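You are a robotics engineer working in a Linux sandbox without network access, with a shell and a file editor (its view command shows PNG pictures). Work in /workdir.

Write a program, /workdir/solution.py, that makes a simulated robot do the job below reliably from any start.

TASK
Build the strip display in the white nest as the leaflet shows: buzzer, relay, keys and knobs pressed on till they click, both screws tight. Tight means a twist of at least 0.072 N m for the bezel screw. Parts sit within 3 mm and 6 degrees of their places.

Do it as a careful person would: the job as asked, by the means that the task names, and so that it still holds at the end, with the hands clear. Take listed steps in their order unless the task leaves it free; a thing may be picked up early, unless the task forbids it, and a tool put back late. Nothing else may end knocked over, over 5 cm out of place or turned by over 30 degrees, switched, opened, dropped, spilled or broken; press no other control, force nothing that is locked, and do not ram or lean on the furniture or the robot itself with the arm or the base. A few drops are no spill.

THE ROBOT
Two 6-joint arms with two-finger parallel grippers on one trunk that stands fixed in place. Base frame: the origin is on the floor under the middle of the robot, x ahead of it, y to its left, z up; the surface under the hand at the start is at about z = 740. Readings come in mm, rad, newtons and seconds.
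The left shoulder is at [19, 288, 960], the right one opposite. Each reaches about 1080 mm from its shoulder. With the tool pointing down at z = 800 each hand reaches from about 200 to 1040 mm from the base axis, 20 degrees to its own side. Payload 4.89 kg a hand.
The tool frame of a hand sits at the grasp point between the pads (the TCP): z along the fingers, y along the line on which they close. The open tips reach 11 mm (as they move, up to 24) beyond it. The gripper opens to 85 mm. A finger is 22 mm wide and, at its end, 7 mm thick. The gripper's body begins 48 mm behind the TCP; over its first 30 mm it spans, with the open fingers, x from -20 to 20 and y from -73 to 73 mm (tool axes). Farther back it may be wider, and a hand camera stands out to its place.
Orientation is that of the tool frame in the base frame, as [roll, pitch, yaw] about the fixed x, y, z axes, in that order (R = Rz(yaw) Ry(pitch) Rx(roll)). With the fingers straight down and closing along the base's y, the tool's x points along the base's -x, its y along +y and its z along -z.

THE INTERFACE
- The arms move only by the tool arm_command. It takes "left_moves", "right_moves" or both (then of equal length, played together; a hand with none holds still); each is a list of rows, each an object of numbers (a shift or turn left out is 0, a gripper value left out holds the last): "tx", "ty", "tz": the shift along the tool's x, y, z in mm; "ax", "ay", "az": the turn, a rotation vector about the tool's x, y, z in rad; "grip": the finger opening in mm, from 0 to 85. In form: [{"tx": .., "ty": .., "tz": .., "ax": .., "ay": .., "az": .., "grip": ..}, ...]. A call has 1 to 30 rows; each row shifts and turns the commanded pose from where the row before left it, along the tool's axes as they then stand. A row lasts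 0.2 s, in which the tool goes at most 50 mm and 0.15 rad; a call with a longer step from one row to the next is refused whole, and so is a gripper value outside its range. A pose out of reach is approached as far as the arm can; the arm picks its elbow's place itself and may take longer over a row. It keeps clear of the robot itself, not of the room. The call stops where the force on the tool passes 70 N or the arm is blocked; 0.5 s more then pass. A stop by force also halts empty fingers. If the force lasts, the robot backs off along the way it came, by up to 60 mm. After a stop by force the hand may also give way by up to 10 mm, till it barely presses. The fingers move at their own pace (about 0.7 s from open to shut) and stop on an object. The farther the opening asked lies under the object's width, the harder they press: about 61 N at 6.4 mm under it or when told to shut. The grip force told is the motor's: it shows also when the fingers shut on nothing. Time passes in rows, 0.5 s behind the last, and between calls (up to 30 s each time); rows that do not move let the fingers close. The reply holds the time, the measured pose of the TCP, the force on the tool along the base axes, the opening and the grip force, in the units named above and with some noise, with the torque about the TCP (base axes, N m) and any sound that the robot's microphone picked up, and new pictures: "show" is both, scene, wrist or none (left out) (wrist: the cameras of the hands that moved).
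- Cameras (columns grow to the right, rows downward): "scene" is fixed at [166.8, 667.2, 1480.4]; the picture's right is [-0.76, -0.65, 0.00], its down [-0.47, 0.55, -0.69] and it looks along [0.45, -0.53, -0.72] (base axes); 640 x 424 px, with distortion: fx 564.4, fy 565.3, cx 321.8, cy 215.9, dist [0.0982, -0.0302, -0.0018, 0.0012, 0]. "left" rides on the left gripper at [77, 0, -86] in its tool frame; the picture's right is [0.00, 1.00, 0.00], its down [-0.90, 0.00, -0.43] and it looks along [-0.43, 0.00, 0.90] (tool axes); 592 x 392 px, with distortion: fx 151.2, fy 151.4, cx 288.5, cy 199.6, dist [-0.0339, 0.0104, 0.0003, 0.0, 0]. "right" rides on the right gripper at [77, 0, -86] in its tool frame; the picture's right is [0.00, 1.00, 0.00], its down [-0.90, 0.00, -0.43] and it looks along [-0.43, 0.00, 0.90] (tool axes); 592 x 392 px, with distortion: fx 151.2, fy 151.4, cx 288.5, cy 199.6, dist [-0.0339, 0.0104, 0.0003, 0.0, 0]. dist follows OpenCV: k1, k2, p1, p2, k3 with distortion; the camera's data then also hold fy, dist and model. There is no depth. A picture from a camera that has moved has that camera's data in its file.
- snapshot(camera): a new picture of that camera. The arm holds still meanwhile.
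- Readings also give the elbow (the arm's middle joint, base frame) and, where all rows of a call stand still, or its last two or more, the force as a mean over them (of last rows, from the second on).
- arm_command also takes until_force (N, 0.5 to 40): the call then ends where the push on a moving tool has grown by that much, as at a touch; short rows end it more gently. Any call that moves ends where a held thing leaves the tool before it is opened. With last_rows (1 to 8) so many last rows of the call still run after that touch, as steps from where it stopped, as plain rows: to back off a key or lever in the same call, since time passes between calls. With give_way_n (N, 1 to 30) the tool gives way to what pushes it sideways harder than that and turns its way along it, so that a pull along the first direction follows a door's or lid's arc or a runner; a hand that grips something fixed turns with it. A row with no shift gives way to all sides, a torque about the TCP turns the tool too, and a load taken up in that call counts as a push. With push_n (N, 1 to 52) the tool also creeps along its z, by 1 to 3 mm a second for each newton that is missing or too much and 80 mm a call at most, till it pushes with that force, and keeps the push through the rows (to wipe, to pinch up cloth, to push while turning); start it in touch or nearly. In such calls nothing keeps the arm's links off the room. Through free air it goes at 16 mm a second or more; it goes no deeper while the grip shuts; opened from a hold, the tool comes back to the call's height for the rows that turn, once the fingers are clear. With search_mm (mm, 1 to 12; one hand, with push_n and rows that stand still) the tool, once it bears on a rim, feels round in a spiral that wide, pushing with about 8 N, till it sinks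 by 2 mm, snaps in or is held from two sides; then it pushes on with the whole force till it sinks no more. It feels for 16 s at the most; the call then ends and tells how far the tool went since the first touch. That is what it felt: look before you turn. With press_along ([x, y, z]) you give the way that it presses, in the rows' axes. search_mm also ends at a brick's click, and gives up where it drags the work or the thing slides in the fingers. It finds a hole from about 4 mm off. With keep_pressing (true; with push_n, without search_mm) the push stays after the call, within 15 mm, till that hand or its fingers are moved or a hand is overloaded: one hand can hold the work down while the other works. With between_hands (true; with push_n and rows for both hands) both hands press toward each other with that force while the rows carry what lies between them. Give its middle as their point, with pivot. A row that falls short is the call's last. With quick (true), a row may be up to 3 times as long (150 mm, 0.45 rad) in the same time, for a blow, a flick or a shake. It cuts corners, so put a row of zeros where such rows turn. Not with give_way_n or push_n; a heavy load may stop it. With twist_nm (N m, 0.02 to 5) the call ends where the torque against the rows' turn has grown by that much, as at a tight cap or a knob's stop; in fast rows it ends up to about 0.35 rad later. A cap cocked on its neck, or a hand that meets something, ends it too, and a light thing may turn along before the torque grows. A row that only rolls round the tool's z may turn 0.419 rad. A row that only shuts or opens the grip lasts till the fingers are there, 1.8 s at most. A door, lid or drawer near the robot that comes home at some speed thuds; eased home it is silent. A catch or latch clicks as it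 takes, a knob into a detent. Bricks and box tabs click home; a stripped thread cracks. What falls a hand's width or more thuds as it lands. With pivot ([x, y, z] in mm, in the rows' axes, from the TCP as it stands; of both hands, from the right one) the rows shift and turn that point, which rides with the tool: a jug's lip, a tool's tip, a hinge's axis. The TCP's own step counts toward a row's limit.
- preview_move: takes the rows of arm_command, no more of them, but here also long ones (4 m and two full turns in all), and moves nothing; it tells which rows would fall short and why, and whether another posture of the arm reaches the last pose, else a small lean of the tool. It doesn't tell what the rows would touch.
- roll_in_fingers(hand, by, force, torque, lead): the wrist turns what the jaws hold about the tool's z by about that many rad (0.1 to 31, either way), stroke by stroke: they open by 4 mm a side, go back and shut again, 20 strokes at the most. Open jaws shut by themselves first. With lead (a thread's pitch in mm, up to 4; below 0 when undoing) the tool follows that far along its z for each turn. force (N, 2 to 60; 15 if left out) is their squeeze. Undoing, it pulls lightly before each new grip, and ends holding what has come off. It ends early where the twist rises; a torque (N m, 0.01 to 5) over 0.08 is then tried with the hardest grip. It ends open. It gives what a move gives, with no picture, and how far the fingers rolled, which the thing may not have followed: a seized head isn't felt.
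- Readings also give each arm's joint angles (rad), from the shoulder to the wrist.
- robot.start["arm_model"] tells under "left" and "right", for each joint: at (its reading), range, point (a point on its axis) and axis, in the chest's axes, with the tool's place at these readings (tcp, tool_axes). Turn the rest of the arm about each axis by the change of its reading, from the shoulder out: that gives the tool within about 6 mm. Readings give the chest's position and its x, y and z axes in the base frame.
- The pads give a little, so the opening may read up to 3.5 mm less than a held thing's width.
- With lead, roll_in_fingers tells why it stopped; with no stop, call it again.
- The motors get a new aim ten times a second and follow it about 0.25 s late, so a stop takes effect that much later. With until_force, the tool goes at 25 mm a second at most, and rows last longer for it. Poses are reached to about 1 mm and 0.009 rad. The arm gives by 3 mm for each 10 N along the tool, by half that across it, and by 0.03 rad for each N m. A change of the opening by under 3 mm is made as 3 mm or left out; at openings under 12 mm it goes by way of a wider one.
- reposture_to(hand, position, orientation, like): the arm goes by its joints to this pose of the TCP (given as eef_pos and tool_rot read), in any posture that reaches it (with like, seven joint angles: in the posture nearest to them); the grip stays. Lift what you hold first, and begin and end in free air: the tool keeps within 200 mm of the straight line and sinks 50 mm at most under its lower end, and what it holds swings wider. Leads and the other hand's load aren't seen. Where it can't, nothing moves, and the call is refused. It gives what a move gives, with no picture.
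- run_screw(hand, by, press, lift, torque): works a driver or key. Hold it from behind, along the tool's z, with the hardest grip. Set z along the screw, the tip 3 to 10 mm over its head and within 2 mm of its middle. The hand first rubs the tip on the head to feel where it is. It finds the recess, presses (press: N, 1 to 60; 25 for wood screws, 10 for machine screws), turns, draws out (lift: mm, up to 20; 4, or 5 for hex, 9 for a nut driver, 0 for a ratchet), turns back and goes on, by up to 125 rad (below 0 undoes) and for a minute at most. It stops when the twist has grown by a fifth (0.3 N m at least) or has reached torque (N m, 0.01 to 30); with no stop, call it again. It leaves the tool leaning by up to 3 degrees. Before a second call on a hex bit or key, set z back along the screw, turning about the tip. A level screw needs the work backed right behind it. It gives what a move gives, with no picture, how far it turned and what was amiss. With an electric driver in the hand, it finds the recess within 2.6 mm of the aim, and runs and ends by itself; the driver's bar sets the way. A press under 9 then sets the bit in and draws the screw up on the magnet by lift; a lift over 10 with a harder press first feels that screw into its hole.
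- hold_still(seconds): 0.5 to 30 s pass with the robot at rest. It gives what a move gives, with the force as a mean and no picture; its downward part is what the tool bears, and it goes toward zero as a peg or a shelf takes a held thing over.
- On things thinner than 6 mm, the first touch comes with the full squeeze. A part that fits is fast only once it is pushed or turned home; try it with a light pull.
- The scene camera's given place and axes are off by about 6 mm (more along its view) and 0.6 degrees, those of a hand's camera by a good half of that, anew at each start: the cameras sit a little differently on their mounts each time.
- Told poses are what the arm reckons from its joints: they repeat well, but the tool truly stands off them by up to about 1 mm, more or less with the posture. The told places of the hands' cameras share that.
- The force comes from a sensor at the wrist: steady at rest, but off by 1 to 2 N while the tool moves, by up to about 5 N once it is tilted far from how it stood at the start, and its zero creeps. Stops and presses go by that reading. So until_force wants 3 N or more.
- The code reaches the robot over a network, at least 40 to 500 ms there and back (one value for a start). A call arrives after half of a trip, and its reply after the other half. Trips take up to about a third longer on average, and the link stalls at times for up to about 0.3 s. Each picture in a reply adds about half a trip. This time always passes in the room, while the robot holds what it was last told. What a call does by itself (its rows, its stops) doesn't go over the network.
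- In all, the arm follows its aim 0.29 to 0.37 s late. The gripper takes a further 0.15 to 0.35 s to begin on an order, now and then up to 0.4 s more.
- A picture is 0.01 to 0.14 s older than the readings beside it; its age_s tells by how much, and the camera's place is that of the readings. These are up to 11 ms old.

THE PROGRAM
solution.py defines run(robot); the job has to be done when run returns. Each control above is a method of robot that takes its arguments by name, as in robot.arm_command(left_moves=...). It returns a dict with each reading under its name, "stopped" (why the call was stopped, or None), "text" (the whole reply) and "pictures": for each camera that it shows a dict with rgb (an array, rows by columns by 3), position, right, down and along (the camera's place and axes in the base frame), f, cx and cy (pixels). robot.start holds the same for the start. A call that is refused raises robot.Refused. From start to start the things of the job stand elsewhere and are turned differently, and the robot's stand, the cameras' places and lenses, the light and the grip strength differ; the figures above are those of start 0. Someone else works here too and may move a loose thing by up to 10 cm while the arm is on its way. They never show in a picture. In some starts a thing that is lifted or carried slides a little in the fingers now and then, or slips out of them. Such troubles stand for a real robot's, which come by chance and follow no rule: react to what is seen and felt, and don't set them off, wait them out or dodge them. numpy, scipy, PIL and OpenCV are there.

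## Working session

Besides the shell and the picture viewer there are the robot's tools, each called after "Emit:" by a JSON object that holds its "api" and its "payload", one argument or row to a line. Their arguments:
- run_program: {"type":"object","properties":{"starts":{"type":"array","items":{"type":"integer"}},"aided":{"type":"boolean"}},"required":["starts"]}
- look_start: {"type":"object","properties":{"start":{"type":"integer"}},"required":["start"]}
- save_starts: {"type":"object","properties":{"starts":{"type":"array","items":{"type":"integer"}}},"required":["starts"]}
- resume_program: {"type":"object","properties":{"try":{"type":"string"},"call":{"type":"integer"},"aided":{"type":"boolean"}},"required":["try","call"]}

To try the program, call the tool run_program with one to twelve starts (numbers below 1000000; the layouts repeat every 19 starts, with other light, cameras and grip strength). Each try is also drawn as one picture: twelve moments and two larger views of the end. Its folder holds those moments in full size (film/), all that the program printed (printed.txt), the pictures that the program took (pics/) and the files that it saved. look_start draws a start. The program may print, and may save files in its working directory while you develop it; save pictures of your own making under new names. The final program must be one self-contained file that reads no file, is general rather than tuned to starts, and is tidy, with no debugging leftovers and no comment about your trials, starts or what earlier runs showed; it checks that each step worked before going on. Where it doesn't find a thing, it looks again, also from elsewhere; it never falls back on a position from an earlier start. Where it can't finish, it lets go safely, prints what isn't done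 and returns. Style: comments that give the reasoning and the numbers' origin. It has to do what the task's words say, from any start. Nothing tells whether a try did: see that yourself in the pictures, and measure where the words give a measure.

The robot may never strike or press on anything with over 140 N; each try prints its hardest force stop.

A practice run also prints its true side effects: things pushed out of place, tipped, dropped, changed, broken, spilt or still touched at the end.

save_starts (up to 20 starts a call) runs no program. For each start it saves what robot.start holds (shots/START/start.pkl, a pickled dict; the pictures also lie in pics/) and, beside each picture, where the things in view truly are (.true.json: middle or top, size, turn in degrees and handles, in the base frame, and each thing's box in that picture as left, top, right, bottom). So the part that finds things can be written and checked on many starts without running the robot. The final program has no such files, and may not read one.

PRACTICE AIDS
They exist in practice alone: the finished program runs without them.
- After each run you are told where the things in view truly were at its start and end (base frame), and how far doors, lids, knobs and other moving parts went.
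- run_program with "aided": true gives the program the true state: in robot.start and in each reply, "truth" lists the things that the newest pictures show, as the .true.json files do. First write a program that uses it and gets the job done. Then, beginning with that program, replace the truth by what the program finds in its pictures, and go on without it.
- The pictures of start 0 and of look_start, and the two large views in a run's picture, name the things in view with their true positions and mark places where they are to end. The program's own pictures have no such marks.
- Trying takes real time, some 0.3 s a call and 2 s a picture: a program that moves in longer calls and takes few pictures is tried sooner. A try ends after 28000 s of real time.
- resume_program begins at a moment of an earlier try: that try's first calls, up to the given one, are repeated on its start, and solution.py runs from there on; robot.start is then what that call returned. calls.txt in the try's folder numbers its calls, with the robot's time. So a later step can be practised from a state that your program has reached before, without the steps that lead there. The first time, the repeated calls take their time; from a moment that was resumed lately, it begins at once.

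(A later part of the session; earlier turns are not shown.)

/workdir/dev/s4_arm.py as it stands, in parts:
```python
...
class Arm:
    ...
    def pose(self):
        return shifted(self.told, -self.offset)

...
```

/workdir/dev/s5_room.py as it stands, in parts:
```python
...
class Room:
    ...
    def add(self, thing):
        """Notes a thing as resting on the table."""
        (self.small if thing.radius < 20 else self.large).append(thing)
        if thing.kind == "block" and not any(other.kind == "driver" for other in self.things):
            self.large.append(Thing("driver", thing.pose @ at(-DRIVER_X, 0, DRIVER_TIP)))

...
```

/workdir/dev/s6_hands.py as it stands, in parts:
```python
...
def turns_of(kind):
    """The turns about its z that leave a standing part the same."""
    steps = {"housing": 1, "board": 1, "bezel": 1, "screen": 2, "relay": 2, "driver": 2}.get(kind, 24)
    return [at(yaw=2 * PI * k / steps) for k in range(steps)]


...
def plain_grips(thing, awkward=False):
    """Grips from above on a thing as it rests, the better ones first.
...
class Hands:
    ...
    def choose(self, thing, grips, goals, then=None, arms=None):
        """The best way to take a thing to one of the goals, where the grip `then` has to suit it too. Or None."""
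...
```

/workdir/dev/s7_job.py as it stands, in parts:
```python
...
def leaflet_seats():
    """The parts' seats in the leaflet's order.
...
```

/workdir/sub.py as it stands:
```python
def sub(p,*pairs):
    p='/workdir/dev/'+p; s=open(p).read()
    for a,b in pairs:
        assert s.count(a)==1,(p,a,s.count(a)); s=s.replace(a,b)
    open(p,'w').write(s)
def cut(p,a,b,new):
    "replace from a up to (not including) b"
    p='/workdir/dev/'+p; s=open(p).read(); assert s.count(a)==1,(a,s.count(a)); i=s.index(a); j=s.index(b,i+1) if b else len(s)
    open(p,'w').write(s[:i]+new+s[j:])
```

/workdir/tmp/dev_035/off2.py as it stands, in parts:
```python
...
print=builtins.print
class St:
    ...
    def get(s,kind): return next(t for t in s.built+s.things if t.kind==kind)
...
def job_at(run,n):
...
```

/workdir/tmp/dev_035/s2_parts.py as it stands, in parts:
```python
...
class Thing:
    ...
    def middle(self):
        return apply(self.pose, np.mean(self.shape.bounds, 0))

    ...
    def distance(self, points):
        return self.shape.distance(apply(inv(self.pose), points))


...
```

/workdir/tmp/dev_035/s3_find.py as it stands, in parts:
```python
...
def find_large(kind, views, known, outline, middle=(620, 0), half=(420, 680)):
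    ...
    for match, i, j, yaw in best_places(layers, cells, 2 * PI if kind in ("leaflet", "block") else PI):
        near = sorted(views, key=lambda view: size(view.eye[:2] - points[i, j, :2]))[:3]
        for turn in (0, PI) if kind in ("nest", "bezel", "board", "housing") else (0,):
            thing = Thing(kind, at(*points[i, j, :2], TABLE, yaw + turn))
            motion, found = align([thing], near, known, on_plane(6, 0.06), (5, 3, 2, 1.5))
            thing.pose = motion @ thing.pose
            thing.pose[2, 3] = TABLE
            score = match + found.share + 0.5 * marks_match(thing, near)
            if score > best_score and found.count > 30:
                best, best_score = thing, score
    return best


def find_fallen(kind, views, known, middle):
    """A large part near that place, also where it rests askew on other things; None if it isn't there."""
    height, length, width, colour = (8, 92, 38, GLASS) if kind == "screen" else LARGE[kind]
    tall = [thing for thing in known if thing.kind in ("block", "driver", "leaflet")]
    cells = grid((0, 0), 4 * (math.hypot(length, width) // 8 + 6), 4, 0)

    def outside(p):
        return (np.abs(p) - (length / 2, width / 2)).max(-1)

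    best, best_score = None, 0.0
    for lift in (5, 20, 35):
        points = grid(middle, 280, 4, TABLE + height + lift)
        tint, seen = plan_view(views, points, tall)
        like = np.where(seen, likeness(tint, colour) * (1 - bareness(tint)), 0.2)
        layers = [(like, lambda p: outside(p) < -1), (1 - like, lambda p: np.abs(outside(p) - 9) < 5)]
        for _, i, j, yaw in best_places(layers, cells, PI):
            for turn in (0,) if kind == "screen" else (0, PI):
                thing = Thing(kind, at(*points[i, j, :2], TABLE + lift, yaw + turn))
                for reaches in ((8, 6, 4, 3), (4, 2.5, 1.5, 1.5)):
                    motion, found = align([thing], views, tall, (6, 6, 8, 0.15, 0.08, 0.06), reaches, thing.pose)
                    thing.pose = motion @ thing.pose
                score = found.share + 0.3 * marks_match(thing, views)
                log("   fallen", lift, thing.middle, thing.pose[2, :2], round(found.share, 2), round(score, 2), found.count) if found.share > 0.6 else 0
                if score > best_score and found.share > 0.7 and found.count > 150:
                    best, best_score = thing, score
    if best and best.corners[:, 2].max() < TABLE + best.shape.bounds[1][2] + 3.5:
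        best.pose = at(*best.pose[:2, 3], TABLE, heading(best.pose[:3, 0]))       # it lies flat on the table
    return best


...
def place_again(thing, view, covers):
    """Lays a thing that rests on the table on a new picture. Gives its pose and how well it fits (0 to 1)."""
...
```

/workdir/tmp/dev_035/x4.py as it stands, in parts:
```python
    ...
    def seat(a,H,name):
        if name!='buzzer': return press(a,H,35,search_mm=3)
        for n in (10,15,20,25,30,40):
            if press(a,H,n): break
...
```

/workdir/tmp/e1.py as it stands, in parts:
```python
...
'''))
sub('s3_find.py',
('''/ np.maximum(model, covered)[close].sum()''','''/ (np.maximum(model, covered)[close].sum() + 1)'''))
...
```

```bash
cd /workdir; cp -r dev tmp/dev_036; cat dev/off2.py; cat dev/dbg.py; ./lg 036_start50 40 75 200
```

```text
"offline helpers for the real program"
import pickle,glob,sys,os,json,time
for f in sorted(glob.glob('/workdir/dev/s[0-9]*.py')): exec(compile(open(f).read(),f,'exec'))
exec(open('/workdir/dev/dbg.py').read())
VERB=True
def log(*a):
    if VERB: print(*a)
_s=open('/workdir/dev/off.py').read()
exec(_s[_s.index('def stack'):_s.index('def ortho')]); exec(_s[_s.index('def truth_of'):])
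if 'TOLD_MOUNT' not in globals(): TOLD_MOUNT = np.array([[0, -0.9024, -0.431, 76.8], [1, 0, 0, 0], [0, -0.431, 0.9024, -86.3], [0, 0, 0, 1]])
class FakeArm:
    def __init__(s,side): s.side=side; s.mount=TOLD_MOUNT.copy(); s.offset=np.zeros(3)
def tapeviews(run,arms=None):
    arms=arms or {s:FakeArm(s) for s in ('left','right')}; out={}
    for n,e in enumerate(read_tape(os.path.basename(glob.glob('/workdir/runs/'+run)[0]))):
        if isinstance(e[2],str): continue
        r=unpack(e[2])
        for side,p in r['pictures'].items():
            if side=='scene' or n==0: continue
            u,_,vt=np.linalg.svd(np.array([p['right'],p['down'],p['along']],float).T); T=np.eye(4); T[:3,:3]=u@vt@TOLD_MOUNT[:3,:3].T; T[:3,3]=r[side+'_eef_pos']
            out[n]=View(p,arms[side],T,r[side+'_finger_gap'])
    return out
def survey_views(s): return list(tapeviews('02[34]_start%d'%s).values())
def draw(view,things,s=2,roi=None,covers=()):
    roi=roi or (0,0,592,392); im=cv2.resize(view.rgb[roi[1]:roi[3],roi[0]:roi[2],::-1].astype(np.uint8),None,fx=s,fy=s,interpolation=cv2.INTER_CUBIC); C=inv(view.pose)
    for t in things:
        uv=seen_edges(view,t.shape,C@t.pose,[(view.hand,inv(view.arm.mount))]+[(c.shape,C@c.pose) for c in covers if c is not t])[2]
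        for p in (uv-roi[:2]+.5)*s-.5: cv2.circle(im,(int(round(p[0]*16)),int(round(p[1]*16))),12,(255,0,255),-1,cv2.LINE_AA,4)
    return im
print=builtins.print

class St:
    "state of a run just before call n's reply was used; s.view = that call's picture"
    cache={}
    def __init__(s,run,n):
        run=os.path.basename(glob.glob('/workdir/runs/'+run)[0])
        if run not in St.cache:
            S={}
            with open('/workdir/runs/%s/state.pkl'%run,'rb') as f:
                try:
                    while True: k,v=pickle.load(f); S[k]=v
                except EOFError: pass
            arms={k:FakeArm(k) for k in ('left','right')}
            for k,a in arms.items(): a.mount,a.offset=S[max(S)]['arms'][k][:2]
            St.cache[run]=S,tapeviews(run,arms),arms
        S,s.views,s.arms=St.cache[run]; d=S[max(k for k in S if k<=n)]; s.outline=d['outline']; s.view=s.views.get(n)
        s.large,s.small,s.built=([Thing(*t) for t in d[g]] for g in ('large','small','built')); s.load=None
        if s.view:
            _,_,kind,s.hold=d['arms'][s.view.arm.side]
            if kind: s.load=Thing(kind,s.view.tool@s.hold)
        s.things=s.large+s.small+s.built+([s.load] if s.load else [])
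    def get(s,kind): return next(t for t in s.built+s.things if t.kind==kind)
def ortho(view,T,w,h,s):
    a=(np.arange(int(w*s))+.5)/s-w/2; b=h/2-(np.arange(int(h*s))+.5)/s
    P=np.stack(np.broadcast_arrays(a[None],b[:,None],0.),-1)
    return np.clip(sample(view.rgb,view.project(apply(T,P)),cv2.INTER_CUBIC),0,255)[...,::-1].astype(np.uint8).copy()
exec(_s[_s.index('def bundle'):_s.index('def getview')])
exec(open('/workdir/tmp/recal.py').read())
def job_at(run,n):
    "a Job with the state at call n (no robot)"
    s=St(run,n); run=os.path.basename(glob.glob('/workdir/runs/'+run)[0]); T=read_tape(run)
    class Rb: start=unpack(T[0][2])
    J=Job(Rb); R=J.room; R.outline,R.large,R.small,R.built=s.outline,s.large,s.small,s.built
    for a in J.arms:
        a.mount,a.offset=s.arms[a.side].mount,s.arms[a.side].offset; a.take(unpack(T[n][2])); a.aim=a.pose
    J.arm=max(J.arms,key=lambda a:size((a.pose-a.home)[:3,3])); return J,s
import pickle
def keep(view,name):
    pickle.dump(dict(rgb=view.rgb.astype(np.uint8),focal=view.focal,centre=view.centre,dist=view.dist,pose=view.pose,tool=view.tool,gap=view.gap),open(name+'.view','wb'))
np.set_printoptions(precision=2,suppress=True,linewidth=170)
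def down(x,y,z,yaw=0): return at(x,y,z,yaw)@DOWN
def extra(r):
    L=r['text'].split('\n'); return ' | '.join(l for l in L if not l.startswith(('clock','left_','right_','chest','left joints','right joints','hardest','stops so')))[:260]
def pack(r):
    r=dict(r); r['pictures']={k:{**p,'rgb':cv2.imencode('.png',np.ascontiguousarray(p['rgb']),[cv2.IMWRITE_PNG_COMPRESSION,1])[1]} for k,p in (r.get('pictures') or {}).items()}; return r
def unpack(r):
    r=dict(r); r['pictures']={k:{**p,'rgb':cv2.imdecode(p['rgb'],-1)} for k,p in r['pictures'].items()}; return r
def read_tape(d):
    out=[]
    with open('/workdir/runs/%s/tape.pkl'%d,'rb') as f:
        while True:
            try: out.append(pickle.load(f))
            except (EOFError,pickle.UnpicklingError): return out
class TapeEnd(BaseException): pass
class Tape:
    def __init__(s,robot,src=None,upto=0,write=True):
        s.robot,s.n,s.upto=robot,0,upto; s.Refused=robot.Refused if robot else type('Refused',(Exception,),{})
        s.old=read_tape(src) if src else None
        s.file=open('tape.pkl','wb') if write else None
        s.start=unpack(s.old[0][2]) if src else robot.start; s.put(('start',{},pack(s.start)))
        global TAPE; TAPE=s
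    def put(s,x):
        if s.file: pickle.dump(x,s.file); s.file.flush()
    def state(s):
        J=globals().get('JOB')
        if J and s.file:
            g=lambda L:[(t.kind,t.pose) for t in L]; R=J.room
            with open('state.pkl','ab') as f: pickle.dump((s.n,dict(arms={a.side:(a.mount,a.offset,a.load and a.load.kind,a.hold) for a in J.arms},outline=R.outline,large=g(R.large),small=g(R.small),built=g(R.built))),f)
    def __getattr__(s,name):
        def call(**k):
            s.n+=1
            if s.old and s.n<=s.upto:
                if s.n>=len(s.old): raise TapeEnd()
                e=s.old[s.n]; s.put(e)
                if e[0]!=name or set(e[1])!=set(k): print('TAPE MISMATCH',s.n,name,list(k),e[0],list(e[1]))
                if isinstance(e[2],str): raise s.Refused(e[2])
                return unpack(e[2])
            if s.robot is None: raise TapeEnd()
            try: r=getattr(s.robot,name)(**k)
            except s.Refused as e: s.put((name,k,str(e))); raise
            s.put((name,k,pack(r))); s.state(); return r
        return call
import builtins
def say(*a):
    line='#%d '%TAPE.n+' '.join(str(x) for x in a).replace('np.float64','').replace('np.float32','').replace('array','')
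    if TAPE.robot is None: builtins.print(line)
    else:
        with open('log.txt','a') as f: f.write(line+'\n')
def print(*a):
    if 'TAPE' not in globals(): return builtins.print(*a)
    say(*a)
    if TAPE.robot is not None: builtins.print('#%d'%TAPE.n,' '.join(map(str,a))[:130])
if 'Job' in globals():
    _init=Job.__init__
    def _hook(s,robot):
        global JOB; _init(s,robot); JOB=s
    Job.__init__=_hook
#40 load housing 0 0 [ 0.87 -0.02 -0.33] [0.44 0.31 0.16] 0.84 289
#40 work [-0.19 0. -0.03] 1.5 0.98 115
#42 at [ 0.08 0.03 -0.02] [-0.4 0.3 2. ]
#45 inspect housing [ 0.2 -0.08 -0.48] [-8.02 0.25 -2.32] 0.95 808
#45 check 0.95
#45 STEP the board at 0, 0 mm from the strip's middle 155.0
#46 find board [-0.37 -0.17] 1.0
#46 plan board ('left', 0.0, (4.4))
#47 take board [ 0.06 -0.03] 0.99
#50 gap 15.9 16.2 [-0.1 0.2 0.1]
#52 work [ 0.65 -0.6 -0.24] -3.2 0.94 265
#52 load board 0 0 [ 0.2 -0.03 0.34] [ 3.55 -1.77 5.4 ] 0.95 263
#53 Again, since the board has left the fingers.
#56 fallen 5 [584.79 -31.92 779.81] [-0.02 0.01] 0.61 0.61 1136
#56 fallen 5 [584.76 -31.75 779.8 ] [ 0.02 -0.01] 0.6 0.6 1114
#56 fallen 35 [573.88 -50.58 792.99] [-0.02 0.49] 0.64 0.79 1066
#63 find board [0. 0.] 0.0
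#71 find board [-0.43 0.55] 0.91
#71 plan board None
#71 plan board None
#71 Again, since the board can't be gripped where it is.
#72 find board [-0.29 1.04] 0.89
#72 plan board None
#72 plan board None
#72 Again, since the board can't be gripped where it is.
#73 find board [-0.11 -1.09] 0.93
#73 plan board None
#73 plan board None
#73 Again, since the board can't be gripped where it is.
#74 find board [ 0.36 -1.99] 0.88
#74 plan board None
#74 plan board None
#74 Again, since the board can't be gripped where it is.
#75 find board [-0.1 0.45] 0.91
#75 plan board None
#75 plan board None
#75 Again, since the board can't be gripped where it is.
```

```bash
cd /workdir; cat dev/s1_vision.py
```

```text
# ----------------------------------------------------------------------------------------------
# Pictures
# ----------------------------------------------------------------------------------------------

class View:
    """A hand camera's picture, with its lens. Its pose (axes: right, down, along) follows the calibration."""

    def __init__(self, picture, arm, told, gap):
        self.rgb = np.ascontiguousarray(picture["rgb"][..., :3]).astype(np.float32)
        self.focal = np.array([picture["f"], picture.get("fy", picture["f"])], float)
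        self.centre = np.array([picture["cx"], picture["cy"]]) - 0.5     # told from the picture's corner, not the first pixel
        self.dist = np.array(picture.get("dist", np.zeros(5)), float)
        self.arm, self.told, self.hand = arm, told, hand_shape(gap)

    @property
    def tool(self):
        return shifted(self.told, -self.arm.offset)

    @property
    def pose(self):
        return self.tool @ self.arm.mount

    @property
    def eye(self):
        return self.pose[:3, 3]

    def pixels(self, q):
        """Pixels of points given in the camera's axes."""
        z = np.maximum(q[..., 2], 1e-3)
        x, y = np.clip(q[..., 0] / z, -4, 4), np.clip(q[..., 1] / z, -4, 4)
        k1, k2, p1, p2, k3 = self.dist
        r2 = x * x + y * y
        k = 1 + r2 * (k1 + r2 * (k2 + r2 * k3))
        bent = np.stack([x * k + 2 * p1 * x * y + p2 * (r2 + 2 * x * x),
                         y * k + p1 * (r2 + 2 * y * y) + 2 * p2 * x * y], -1)
        return bent * self.focal + self.centre

    def project(self, points):
        return self.pixels(apply(inv(self.pose), points))

    def inside(self, uv, margin):
        h, w = self.rgb.shape[:2]
        return np.all((uv >= margin) & (uv <= (w - 1 - margin, h - 1 - margin)), axis=-1)

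    def shows(self, points, covers=(), grow=2.0):
        """Which of a list of points are in the picture, and hidden neither by the hand nor by these things."""
        seen, back = self.inside(self.project(points), 2), inv(self.tool)
        seen[seen] = ~self.hand.hides(apply(back, points[seen]), apply(back, self.eye), grow)
        seen[seen] = in_sight(points[seen], self.eye, covers, grow)
        return seen

    def on_level(self, points, z):
        """Where the lines of sight through these points meet the level z."""
        return self.eye + (points - self.eye) * (self.eye[2] - z) / (self.eye[2] - points[..., 2:])

    def slant(self, points):
        """The tangent of the angle between the line of sight and the plumb line."""
        return size((points - self.eye)[..., :2]) / np.maximum(self.eye[2] - points[..., 2], 1e-3)

    @cached_property
    def tint(self):
        """Each pixel's lightness, warmth (red over blue) and greenness, as logarithms against the table's.

        Light and colour cast multiply the colours, so they drop out. The table is known as the coolest
        large surface under the camera; its colour is then followed across the picture."""
        c = np.log(cv2.GaussianBlur(self.rgb, (0, 0), 0.5) + 6)
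        tint = np.stack([c.mean(2), c[..., 0] - c[..., 2], c[..., 1] - (c[..., 0] + c[..., 2]) / 2], -1)
        small = cv2.resize(tint, None, fx=0.25, fy=0.25, interpolation=cv2.INTER_AREA)
        below = grid(self.eye + (80, 0, 0), (220, 280), 10, TABLE).reshape(-1, 3)
        found = sample(small, self.project(below[self.shows(below)]) / 4)
        found = found[found[:, 0] >= np.percentile(found[:, 0], 25)]
        table = np.median(found[found[:, 1] <= np.percentile(found[:, 1], 35)], 0)
        bare = ((size(small[..., 1:] - table[1:]) < 0.08) & (abs(small[..., 0] - table[0]) < 0.5)).astype(np.float32)
        local = ((cv2.GaussianBlur(small * bare[..., None], (0, 0), 4) + 0.02 * table)
                 / (cv2.GaussianBlur(bare, (0, 0), 4)[..., None] + 0.02))
        return (tint - cv2.resize(local, tint.shape[1::-1])).astype(np.float32)

    def tint_at(self, points):
        return sample(self.tint, self.project(points))


def in_sight(points, eye, things, grow=2.0):
    """Which of a list of points none of these things hides from the eye."""
    seen = np.ones(len(points), bool)
    for thing in things:
        back = inv(thing.pose)
        seen[seen] = ~thing.shape.hides(apply(back, points[seen]), apply(back, eye), grow)
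    return seen


def sample(image, uv, smooth=cv2.INTER_LINEAR):
    """The image at an array of pixels."""
    flat = np.asarray(uv, np.float32).reshape(-1, 2)
    rows = np.pad(flat, ((0, 256 - len(flat) % 256), (0, 0))).reshape(-1, 256, 2)
    out = cv2.remap(image, rows, None, smooth, borderMode=cv2.BORDER_REPLICATE)
    return out.reshape(-1, 3)[:len(flat)].reshape(uv.shape[:-1] + (3,))


def dimple(view, face, radii):
    """How much darker than all round it a dot near the middle of that face is: over 0.15 where it has a bore."""
    middles = grid((0, 0), 1.5, 0.5, 0).reshape(-1, 1, 3)
    ring = np.array([(math.cos(a), math.sin(a), 0) for a in np.arange(0, 2 * PI, PI / 6)])
    dot, rim = (view.tint_at(apply(face, middles + ring * (*r, 0)))[..., 0] for r in ((0.6, 0.6), radii))
    return (rim.min(1) - dot.mean(1)).max()


def plan_view(views, points, covers=()):
    """The tints at a grid of points, mostly from the camera that stood most nearly above; and which were seen."""
    total, weight = np.zeros(points.shape), np.zeros(points.shape[:-1])
    for view in views:
        slant = view.slant(points)
        seen = slant < 1.5
        # Where a known thing lies anywhere along the line of sight, the pixel tells nothing new.
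        seen[seen] = view.shows(view.on_level(points[seen], TABLE), covers)
        w = np.exp(-6 * slant[seen])
        total[seen] += w[:, None] * view.tint_at(points[seen])
        weight[seen] += w
    return (total / np.maximum(weight, 1e-12)[..., None]).astype(np.float32), weight > 0


# ----------------------------------------------------------------------------------------------
# Shapes, and fitting their edges to pictures
# ----------------------------------------------------------------------------------------------

class Shape:
    """A part as boxes and upright cylinders, with the edges that show on it."""

    def __init__(self, step=3.0, padding=0.0):
        self.step, self.padding = step, padding     # padding: how far it may reach beyond its solids
        self.points, self.tangents, self.signs = np.zeros((0, 3)), np.zeros((0, 3)), np.zeros(0)
        self.boxes, self.cylinders, self.box_outlines, self.outlines = [], [], [], []

    def _add(self, points, tangents, sign):
        self.points = np.vstack([self.points, points])
        self.tangents = np.vstack([self.tangents, tangents])
        self.signs = np.r_[self.signs, np.full(len(points), sign)]
        return self

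    def line(self, a, b, sign=0):
        """sign: 0 for any step in colour, 1 for a thin bright line."""
        a, b = np.array(a, float), np.array(b, float)
        n = max(1, round(size(b - a) / self.step - 0.4))
        return self._add(a + np.outer((np.arange(n) + 1) / (n + 1), b - a), np.tile(unit(b - a), (n, 1)), sign)

    def rect(self, x, y, z, length, width, sign=0):
        corners = [(x + i * length / 2, y + j * width / 2, z) for i, j in ((-1, -1), (1, -1), (1, 1), (-1, 1))]
        for i in range(4):
            self.line(corners[i], corners[(i + 1) % 4], sign)
        return self

    def circle(self, x, y, z, radius):
        n = 4 * max(2, round(PI / 2 * radius / self.step))
        a = np.arange(n) * 2 * PI / n
        return self._add(np.c_[x + radius * np.cos(a), y + radius * np.sin(a), np.full(n, z)],
                         np.c_[-np.sin(a), np.cos(a), np.zeros(n)], 0)

    def box(self, x, y, z0, z1, length, width, edges="top"):
        self.boxes.append([x - length / 2, y - width / 2, z0, x + length / 2, y + width / 2, z1])
        if "outline" in edges:
            self.box_outlines.append(np.reshape(self.boxes[-1], (2, 3)))
        if "top" in edges:
            self.rect(x, y, z1, length, width)
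        if "foot" in edges:
            self.rect(x, y, z0, length, width)
        if "side" in edges:
            for i in (-1, 1):
                for j in (-1, 1):
                    corner = (x + i * length / 2, y + j * width / 2)
                    self.line((*corner, z0), (*corner, z1))
        return self

    def cylinder(self, x, y, z0, z1, radius, edges="top"):
        self.cylinders.append([x, y, z0, z1, radius])
        if "top" in edges:
            self.circle(x, y, z1, radius)
        if "foot" in edges:
            self.circle(x, y, z0, radius)
        if "side" in edges:
            self.outlines.append((x, y, z0, z1, radius))
        return self

    def edges(self, eye):
        """Points, tangents and kinds of the edges, with the outlines as seen from eye."""
        extra = Shape(self.step)
        for ends in self.box_outlines:      # an edge is on the outline where just one of its faces shows
            facing = np.array([eye < ends[0], eye > ends[1]])
            for k, i, j in np.ndindex(3, 2, 2):
                a, b, line = (k + 1) % 3, (k + 2) % 3, ends.copy()
                if facing[i, a] != facing[j, b]:
                    line[:, a], line[:, b] = ends[i, a], ends[j, b]
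                    extra.line(*line)
        for x, y, z0, z1, radius in self.outlines:
            far = math.hypot(eye[0] - x, eye[1] - y)
            if far > 3 * radius:
                for side in (-1, 1):
                    a = heading((eye[0] - x, eye[1] - y)) + side * math.acos(radius / far)
                    foot = (x + radius * math.cos(a), y + radius * math.sin(a))
                    extra.line((*foot, z0), (*foot, z1))
        return (np.vstack([self.points, extra.points]), np.vstack([self.tangents, extra.tangents]),
                np.r_[self.signs, extra.signs])

    @cached_property
    def bounds(self):
        """The lowest and the highest corner of the box round it all."""
        corners = [c for b in self.boxes for c in (b[:3], b[3:])]
        corners += [c for x, y, z0, z1, r in self.cylinders for c in ((x - r, y - r, z0), (x + r, y + r, z1))]
        return np.min(corners, 0), np.max(corners, 0)

    def hides(self, points, eye, grow=-0.03):
        """Which points (all in the shape's axes) lie behind its solids, these grown by so many mm."""
        d, grow = eye - points, grow + self.padding * (grow >= 0)
        d = np.where(np.abs(d) < 1e-6, 1e-6, d)

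        def through(low, high):
            t0, t1 = (low - grow - points) / d, (high + grow - points) / d
            return np.maximum(np.minimum(t0, t1).max(1), 0) < np.minimum(np.maximum(t0, t1).min(1), 1)

        near = through(*self.bounds)
        points, d = points[near], d[near]
        hidden = np.zeros(len(points), bool)
        if not len(points):
            return near
        for box in np.array(self.boxes):
            hidden |= through(box[:3], box[3:])
        flat = (d[:, :2] ** 2).sum(1)
        for x, y, z0, z1, radius in self.cylinders:
            o = points[:, :2] - (x, y)
            mid = -(o * d[:, :2]).sum(1) / flat
            half = np.sqrt(np.maximum(mid ** 2 - ((o ** 2).sum(1) - (radius + grow) ** 2) / flat, 0))
            t0, t1 = (z0 - grow - points[:, 2]) / d[:, 2], (z1 + grow - points[:, 2]) / d[:, 2]
            hidden |= (np.maximum(np.maximum(mid - half, np.minimum(t0, t1)), 0)
                       < np.minimum(np.minimum(mid + half, np.maximum(t0, t1)), 1))
        near[near] = hidden
        return near

    def distance(self, points):
        """How far each point (in the shape's axes) is from its solids; 0 inside."""
        least = np.full(len(points), np.inf)
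        for box in np.array(self.boxes):
            least = np.minimum(least, box_distance(points, box[:3], box[3:]))
        for x, y, z0, z1, radius in self.cylinders:
            out = np.maximum(size(points[:, :2] - (x, y)) - radius, 0)
            least = np.minimum(least, np.hypot(out, points[:, 2] - np.clip(points[:, 2], z0, z1)))
        return np.maximum(least - self.padding, 0)


def box_points(low, high, step):
    """Points all over a box's faces."""
    axes = [np.linspace(a, b, 2 + int((b - a) / step - 0.01)) for a, b in zip(low, high)]
    points = np.stack(np.meshgrid(*axes), -1).reshape(-1, 3)
    return points[((points == low) | (points == high)).any(1)]


def box_distance(points, low, high):
    return size(points - np.clip(points, low, high))


def seen_edges(view, shape, to_camera, covers):
    """The shape's edge points that the picture shows. covers: (shape, its pose in the camera's axes)."""
    eye = inv(to_camera)[:3, 3]
    points, tangents, signs = shape.edges(eye)
    q = apply(to_camera, points)
    uv = view.pixels(q)
    along = view.pixels(apply(to_camera, points + 0.1 * tangents)) - uv
    keep = (q[:, 2] > 10) & view.inside(uv, 6) & ~shape.hides(points, eye)
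    keep &= size(along) > 0.03 * view.focal[0] / np.maximum(q[:, 2], 10)
    for cover, pose in covers:
        back = inv(pose)
        keep &= ~cover.hides(apply(back, q), back[:3, 3], 1.2)
    along = unit(along)
    return np.flatnonzero(keep), points[keep], uv[keep], np.c_[-along[keep, 1], along[keep, 0]], signs[keep]


def find_edges(view, uv, normals, signs, reach):
    """How far along each normal, within reach pixels, the edge lies, and how strong it is."""
    if not len(uv):
        return np.zeros(0), np.zeros(0)
    s = np.arange(-reach - 3, reach + 3.01, 0.25)
    across = uv[:, None] + s[None, :, None] * normals[:, None]
    along = np.c_[normals[:, 1], -normals[:, 0]][:, None]
    profile = sum(sample(view.rgb, across + k * along, cv2.INTER_CUBIC) for k in (-0.8, 0, 0.8)) / 3
    slope = 4 * ndimage.gaussian_filter1d(profile, 2.0, axis=1, order=1)
    ridge = -16 * ndimage.gaussian_filter1d(profile.mean(2), 3.2, axis=1, order=2)
    strength = np.where(signs[:, None] == 1, 2 * ridge, np.sqrt((slope ** 2).mean(2)))
    peak = np.zeros_like(strength, bool)
    peak[:, 1:-1] = (strength[:, 1:-1] >= strength[:, :-2]) & (strength[:, 1:-1] > strength[:, 2:])
    # Of several edges in reach, a strong and near one is taken.
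    score = np.where(peak & (np.abs(s) <= reach), np.sqrt(np.maximum(strength, 0)) * np.exp(-(s / reach) ** 2), 0)
    best, rows = np.clip(score.argmax(1), 1, len(s) - 2), np.arange(len(uv))
    left, top, right = (strength[rows, best + k] for k in (-1, 0, 1))
    offset = s[best] + 0.125 * (left - right) / np.minimum(left - 2 * top + right, -1e-6)
    found = score[rows, best] > 0
    return np.where(found, offset, 0), np.where(found, top, 0)


@dataclass
class Fit:
    values: np.ndarray
    spread: np.ndarray      # of each value, from the scatter of the edges
    share: float            # of the edge points in view, those found within a pixel
    count: int              # edge points in view


def fit(scene, sigma, reaches=(6, 4, 2.5, 1.5, 1.5)):
    """Finds the values (start: zeros, expected size: sigma) that lay the shapes' edges on the pictures'.

    scene(values) lists (view, shape, the shape's pose in the camera's axes, covers)."""
    sigma = np.array(sigma, float)
    x = np.zeros(len(sigma))
    info, share, count = np.diag(sigma ** -2.0), 0.0, 0
    for reach in reaches:
        marks, strengths = [], []
        for view, shape, pose, covers in scene(x):
            _, points, uv, normals, signs = seen_edges(view, shape, pose, covers)
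            offset, strength = find_edges(view, uv, normals, signs, reach)
            marks.append((points, normals, uv + offset[:, None] * normals))
            strengths.append(strength)
        strength = np.concatenate(strengths)
        count = len(strength)
        if count < 4:
            return Fit(x, sigma, 0.0, count)

        def misses(values):
            return np.concatenate([((view.pixels(apply(pose, points)) - goal) * normals).sum(1)
                                   for (view, _, pose, _), (points, normals, goal) in zip(scene(values), marks)])

        r = misses(x)
        J = np.array([(misses(x + 1e-4 * np.eye(len(x))[i]) - r) / 1e-4 for i in range(len(x))]).T
        # The grain makes slopes of about 2 grey levels a pixel; an edge is placed to about 0.4 pixel.
        trust = np.clip((strength - 2) / 6, 0, 1) / 0.4 ** 2
        step = np.zeros(len(x))
        for scale in (reach, reach / 2, reach / 3, reach / 4, reach / 4):
            w = trust / (1 + ((r + J @ step) / scale) ** 2)
            info = J.T @ (J * w[:, None]) + np.diag(sigma ** -2.0)
            step = -np.linalg.solve(info, J.T @ (w * r) + x / sigma ** 2)
        x = x + step
        share = float(np.mean((np.abs(r + J @ step) < 1) & (strength > 3)))
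    return Fit(x, np.sqrt(np.diag(np.linalg.inv(info))), share, count)
```

```bash
cd /workdir; python3 - <<'E'
from sub import *
sub('s3_find.py',
("    for lift in (5, 20, 35):\n","    for lift in range(5, 60, 10):       # the work is 55 mm high\n"),
("""            if score > best_score and found.count > 30:
""","""            if score > best_score and found.count > 30 and all(other.distance(thing.middle[None])[0] > 3 for other in known):
"""))
E
cat > tmp/t50.py <<'E'
exec(open('/workdir/dev/off2.py').read())
J,s=job_at('036_start50',56)
views=[s.views[k] for k in (54,55,56)]
R=J.room
print([(t.kind,t.middle.round()) for t in R.large+R.built])
R.large=[t for t in R.large if t.kind!='board']
t0=time.time()
th=find_fallen('board',views,R.things,np.array([584,-50,780.]))
print(time.time()-t0, th.pose)
R.add(th)
base=R.get('housing'); seat=leaflet_seats()[1]
goals=[base.pose@seat.pose@t for t in turns_of('board')]
print(th.upright, th.on_work)
p=J.choose(th,plain_grips(th),goals); print(p and (p.arm.side,p.cost))
for v in views: print(place_again(th,v,R.things))
E
python3 tmp/t50.py; sed -n 150,202p dev/s2_parts.py
```

```text
[('block', array([ 725., -357.,  838.])), ('driver', array([ 704., -320.,  855.])), ('leaflet', array([909.,  71., 873.])), ('bezel', array([442., 319., 752.])), ('holder', array([ 451., -310.,  746.])), ('screen', array([ 559., -270.,  744.])), ('nest', array([586., -50., 749.])), ('housing', array([586., -44., 767.]))]
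   fallen 15 [585.63 -32.73 778.6 ] [0.   0.08] 0.61 0.61 1136
   fallen 15 [722.49 108.52 796.21] [-0.02 -0.27] 0.61 0.61 666
   fallen 35 [583.19 -50.49 796.89] [-0.01  0.04] 0.84 1.14 1057
   fallen 45 [583.38 -50.57 797.32] [ 0.01 -0.02] 0.77 0.77 1077
   fallen 45 [583.38 -50.47 797.26] [-0.01  0.02] 0.95 1.25 1047
   fallen 55 [584.45 -50.55 809.38] [-0.01  0.08] 0.62 0.62 1052
   fallen 55 [582.66 -52.01 807.47] [0.01 0.03] 0.67 0.74 1027
3.3310012817382812 [[ -0.01   1.    -0.02 583.75]
 [ -1.    -0.01  -0.01 -50.36]
 [ -0.01   0.02   1.   780.27]
 [  0.     0.     0.     1.  ]]
True False
  plan board ('left', 0.0, np.float64(4.3))
('left', np.float64(4.308906538353708))
(array([[ -0.01,   1.  ,  -0.02, 583.69],
       [ -1.  ,  -0.01,  -0.01, -50.25],
       [ -0.01,   0.02,   1.  , 780.27],
       [  0.  ,   0.  ,   0.  ,   1.  ]]), 0.9484777517564403)
(array([[ -0.01,   1.  ,  -0.02, 583.58],
       [ -1.  ,  -0.01,  -0.01, -50.38],
       [ -0.01,   0.02,   1.  , 780.27],
       [  0.  ,   0.  ,   0.  ,   1.  ]]), 0.9637305699481865)
(array([[ -0.  ,   1.  ,  -0.02, 583.83],
       [ -1.  ,  -0.  ,  -0.01, -50.47],
       [ -0.01,   0.02,   1.  , 780.27],
       [  0.  ,   0.  ,   0.  ,   1.  ]]), 0.9672131147540983)

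    @property
    def middle(self):
        return apply(self.pose, np.mean(self.shape.bounds, 0))

    @property
    def radius(self):
        return size(self.shape.bounds[1] - self.shape.bounds[0]) / 2

    @property
    def on_work(self):
        """Whether it is a small part that rests on something, and not on the table."""
        return self.radius < 20 and self.middle[2] > TABLE + 14

    @property
    def corners(self):
        return apply(self.pose, box_points(*self.shape.bounds, 1000))

    def distance(self, points):
        return self.shape.distance(apply(inv(self.pose), points))


def align(things, views, covers, sigma, reaches=(4, 2.5, 1.5, 1.5), axes=None):
    """Moves the things together so that their edges lie on the pictures'. Gives the motion and the fit.

    sigma: the expected shift and turn, along these axes (the base's if none) at the first thing's middle."""
    pivot = np.eye(4) if axes is None else axes.copy()
    pivot[:3, 3] = things[0].middle
    near = [c for c in covers if c not in things
            and size(c.middle - pivot[:3, 3]) < c.radius + things[0].radius + 100]
    cameras = [inv(view.pose) for view in views]
    fixed = [[(view.hand, inv(view.arm.mount))] + [(c.shape, camera @ c.pose) for c in near]
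             for view, camera in zip(views, cameras)]

    def motion(values):
        return pivot @ frame(values[:3], values[3:]) @ inv(pivot)

    def scene(values):
        out, moved = [], motion(values)
        for view, camera, hiding in zip(views, cameras, fixed):
            placed = [(thing.shape, camera @ moved @ thing.pose) for thing in things]
            out += [(view, *placed[i], hiding + placed[:i] + placed[i + 1:]) for i in range(len(placed))]
        return out

    found = fit(scene, np.maximum(sigma, 1e-4), reaches)
    return motion(found.values), found


def on_plane(shift, turn):
    """The sigma of a thing that slides and turns on a level surface."""
    return shift, shift, 0.3, 0, 0, turn
```

```bash
cd /workdir; python3 - <<'E'
from sub import *
sub('s3_find.py',
("""            if score > best_score and found.count > 30 and all(other.distance(thing.middle[None])[0] > 3 for other in known):
""","""            taken = any(other.radius > 20 and other.distance(thing.middle[None])[0] < 3 for other in known)
            if score > best_score and found.count > 30 and not taken:
"""))
E
./lg 036_start37 270 440 170 | grep -v '   see'
```

```text
#270 take screw [0. 0.] 0.73
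#273 table -0.08811898995247702 True [0.5 1.9 0. ]
#275 gap 8.9 9.0 [ 0.5 2.1 -1.1]
#277 work [-1.36 0.03 -0.19] 2.0 0.9 155
#279 at [ 0.14 -0.67 2.89] [ 0.2 -1.1 0.4]
#281 at [ 0.07 -0.17 0.25] [-0.2 -0.8 0. ]
#284 work [-1.16 -0.15 0.09] 5.5 0.93 460
#284 inspect screw [ 0.28 -0.65 0.29] [-26.5 2.5 -0.09] 0.61 87
#284 check 0.89
#284 STEP the screw at 112, 0 mm from the strip's middle 703.5
#285 find screw (([ 472.74, -114.2 , 741.88]), ([0.95, 0.26, 0.16])) 0.81
#285 plan screw None
#285 plan screw ('left', 0.0, (2.2))
#286 take screw [0. 0.] 0.71
#289 gap 8.9 9.0 [ 0.5 -0.3 0. ]
#292 down screw [ 0.36 -0.17 -0.12] [ 0. -0.3 0.6]
#294 find screw (([481.52, -58.61, 741.88]), ([-0.05, 0.99, 0.16])) 0.83
#294 plan screw ('left', 0.0, (4.2))
#295 take screw [0. 0.] 0.75
#298 table -0.18811898995249976 True [-1.9 -1.3 4.9]
#300 gap 8.9 9.0 [-0.9 -1.3 2.7]
#302 work [-0.52 0.54 -0.23] 8.1 0.88 144
#304 at [-0.31 0.66 3.69] [0.4 0.4 0. ]
#306 at [-0.28 0.42 0.91] [0.6 1.4 1. ]
#309 work [-0.72 0.02 -0.34] 6.3 0.97 440
#309 inspect screw [ 0.37 -0.94 -0.27] [11.74 1.39 0.04] 0.39 79
#309 Again, since the screw doesn't sit as it should.
#312 stray [ 584.64 -126.58 788. ] 0.30079242696426123
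#312 stray [ 584.4 -120.74 784.32] [-0. -0.99 0.16]
#312 plan screw ('left', 2.7, (6.7))
#313 take screw [0. 0.] 1
#316 gap 8.1 9.0 [ 0.8 1.3 -0.7]
#319 down screw [-0.03 -0.66 -1.25] [-0.1 1.9 4.7]
#321 find screw (([493.5 , -47.02, 741.88]), ([-0.66, -0.74, 0.16])) 0.83
#321 plan screw ('left', 0.0, (5.0))
#322 take screw [0. 0.] 0.76
#325 table 0.011881010047545715 True [ 0.2 2.2 -0.2]
#327 gap 8.9 9.0 [ 0.5 2.3 -1.3]
#330 work [-0.51 0.5 -0.26] 8.1 0.97 148
#332 at [ 0.74 -0.11 6.38] [ 0.5 0.8 -0.1]
#334 at [-0.35 1.8 6.08] [0.6 1.2 0. ]
#336 at [-1.06 -0.4 -0.02] [ 0.3 1.2 -0.6]
#339 work [-0.61 -0.29 -0.15] 6.1 0.97 438
#339 inspect screw [-0.05 -0.69 -1.79] [-5.82 3.98 -0.05] 0.8 84
#339 check 0.98
#339 STEP tightening the screws 835.9
#341 block [ 784.37 -290.13 740. ] 1.0
#341 driver [ 781.79 -247.6 745. ] 0.8833333333333333
#341 plan driver None
#341 plan driver None
#341 plan driver ('right', 0.0, (2.2))
#341 plan driver ('right', 0.0, (2.1))
#342 take driver [0.22 0.14] 0.85
#345 gap 42.1 42 [-1.2 0.5 0.5]
#347 load driver 0 0 [-1.7 -0.34 2.71] [ 4.32 -2.54 -15.6 ] 0.86 109
#353 screw the twist has grown click 0.045 0.12 [-1.2 0.9 -5.9] [ 0.03 1.11 -11.48] 893.6
#360 twist 0.08625 0.02 [-1. 0.8 -3.6]
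#361 A screw is tight: the clutch has clicked, and 0.086 N m stayed on the bit.
#362 load driver 0 0 [-2.5 0.01 0.11] [ -2.71 -49.28 16.19] 0.88 109
#368 screw the bit has found no recess 0.0475 0.02 [-0.6 0.8 -3.4] [-0.82 -2.77 -5.73] 979.9
#373 twist -0.0024999999999999988 -0.01 [-0.7 0.5 -4.1]
#375 load driver 0 0 [-0.18 0.18 0.26] [-0.55 0.2 -2.46] 0.88 109
#381 screw the bit has found no recess 0.02 -0.01 [-0.5 0.5 -3.2] [-1.16 -2.16 -6.09] 1064.3
#386 twist -0.02375 0.01 [-0.3 1. -3.9]
#388 load driver 0 0 [ 0.04 -0.18 0.2 ] [-0.25 -0.08 5.55] 0.88 109
#394 screw the bit has found no recess 0.02 0.0 [-0.4 0.7 -3.6] [ 0.38 -4.72 -4.59] 1150.6
#399 twist -0.01 0.01 [-0.3 0.8 -3.7]
#401 load driver 0 0 [-0.12 0.03 -0.1 ] [-0.86 -1.01 2.91] 0.88 109
#407 screw the bit has found no recess 0.027500000000000004 0.0 [-0.5 0.5 -3. ] [-1.79 0.48 -6.6 ] 1237.8
#412 twist -0.0175 0.01 [-0.4 0.9 -3.7]
#414 load driver 0 0 [2.46 0.1 3.79] [-1.4 47.63 -3.23] 0.86 109
#414 block [ 784.83 -290.22 740. ] 1.0
#419 driver back [-40.13 -0.36 2.52] [-0.9 2.3 -1.2]
#420 Again, since a screw isn't tight.
#421 block [ 784.79 -294.86 740. ] 1.0
#421 driver [ 785.49 -248.67 745. ] 0.723404255319149
#421 plan driver None
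#421 plan driver ('right', 0.0, (2.9))
#422 take driver [0.03 0.13] 0.84
#425 gap 42.1 42 [-0.7 1.5 0.5]
#427 load driver 0 0 [0.51 0.48 3.8 ] [-9.15 31.98 7.22] 0.93 109
#433 screw the twist has grown click 0.022500000000000003 0.06 [-0.5 1. -5.2] [ 0.71 1.52 -12.66] 1312.5
#440 twist 0.04625 0.0 [-0.5 1.1 -3.5]
```

```bash
cd /workdir; grep -h -E 'screw (None|the|[a-z])|twist|screw is|isn.t tight' runs/036_start*/log.txt | grep -E ' screw .*\[|twist' | cut -c1-220 | head -80
```

```text
#359   screw the twist has grown click -0.015 0.09 [ 0.  -0.9 -5.1] [-0.56 -0.92 -9.31] 988.2
#366   twist 0.10124999999999999 0.0 [-0.2 -1.2 -3.1]
#374   screw the twist has grown click 0.0 0.1 [-0.1 -0.8 -4.8] [-1.08 -0.25 -9.34] 1034.5
#381   twist 0.10875000000000001 -0.02 [ 0.2 -0.3 -3.3]
#323   screw the twist has grown click -0.0175 0.08 [ 0.1  1.  -5.7] [-0.54  0.53 -9.23] 828.2
#330   twist 0.09375 -0.01 [-0.4  0.8 -3.8]
#338   screw the twist has grown click 0.0025 0.1 [ 0.4  0.7 -5.9] [-0.58 -0.18 -9.88] 870.2
#345   twist 0.10500000000000001 -0.01 [ 0.1  0.9 -3.4]
#362   screw the twist has grown click 0.02 0.13 [ 0.  -0.1 -6. ] [ 0.2   1.73 -9.2 ] 981.6
#369   twist 0.11750000000000001 0.01 [-0.4  0.4 -3.8]
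#377   screw the twist has grown click 0.015 0.05 [-0.3  0.  -6.1] [ 0.05  1.54 -8.89] 1028.4
#384   twist 0.04 0.0 [ 0.1  0.2 -4.1]
#392   screw the twist has grown click 0.025 0.12 [-0.7  0.  -5.8] [ 0.27  1.23 -9.41] 1072.4
#399   twist 0.10625 0.0 [-0.3  0.4 -4. ]
#353   screw the twist has grown click 0.045 0.12 [-1.2  0.9 -5.9] [  0.03   1.11 -11.48] 893.6
#360   twist 0.08625 0.02 [-1.   0.8 -3.6]
#368   screw the bit has found no recess  0.0475 0.02 [-0.6  0.8 -3.4] [-0.82 -2.77 -5.73] 979.9
#373   twist -0.0024999999999999988 -0.01 [-0.7  0.5 -4.1]
#381   screw the bit has found no recess  0.02 -0.01 [-0.5  0.5 -3.2] [-1.16 -2.16 -6.09] 1064.3
#386   twist -0.02375 0.01 [-0.3  1.  -3.9]
#394   screw the bit has found no recess  0.02 0.0 [-0.4  0.7 -3.6] [ 0.38 -4.72 -4.59] 1150.6
#399   twist -0.01 0.01 [-0.3  0.8 -3.7]
#407   screw the bit has found no recess  0.027500000000000004 0.0 [-0.5  0.5 -3. ] [-1.79  0.48 -6.6 ] 1237.8
#412   twist -0.0175 0.01 [-0.4  0.9 -3.7]
#433   screw the twist has grown click 0.022500000000000003 0.06 [-0.5  1.  -5.2] [  0.71   1.52 -12.66] 1312.5
#440   twist 0.04625 0.0 [-0.5  1.1 -3.5]
#448   screw the twist has grown click, click 0.0075 0.13 [-0.4  1.7 -4.7] [ -0.4    0.94 -12.81] 1379.1
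#457   twist 0.12625 0.0 [-0.8  1.3 -2.9]
#302   screw the twist has grown click 0.01 0.11 [-0.4  0.4 -5.5] [-0.61  0.22 -9.51] 818.4
#309   twist 0.10250000000000001 0.01 [ 0.   0.  -3.6]
#317   screw the twist has grown click 0.0125 0.05 [-0.3  0.2 -5.2] [-1.36 -0.4  -9.97] 862.4
#324   twist 0.04875 -0.01 [ 0.1  0.  -3.8]
#332   screw the twist has grown click, click 0.02 0.12 [-0.4  0.2 -5.7] [-1.12 -0.17 -9.89] 900.8
#339   twist 0.11624999999999999 -0.01 [-0.8  0.1 -3.6]
#345   screw the twist has grown click 0.01 0.1 [-0.5 -0.8 -6.4] [-0.15  2.29 -9.93] 900.2
#352   twist 0.09125 0.0 [-0.5 -1.  -4.8]
#360   screw the twist has grown click 0.025 0.12 [ 0.  -1.  -6.7] [ -0.1    0.32 -10.53] 945.5
#367   twist 0.1075 0.0 [-0.2 -1.2 -4. ]
#390   screw the twist has grown click 0.015000000000000001 0.12 [ 0.5  1.1 -6. ] [-1.14  1.34 -9.27] 1058.4
#397   twist 0.1075 0.01 [ 0.5  1.3 -3.8]
#405   screw the twist has grown click 0.0175 0.13 [ 0.5  1.5 -6.1] [ 0.09  0.73 -9.5 ] 1103.1
#414   twist 0.11 0.02 [ 0.4  1.2 -4. ]
```

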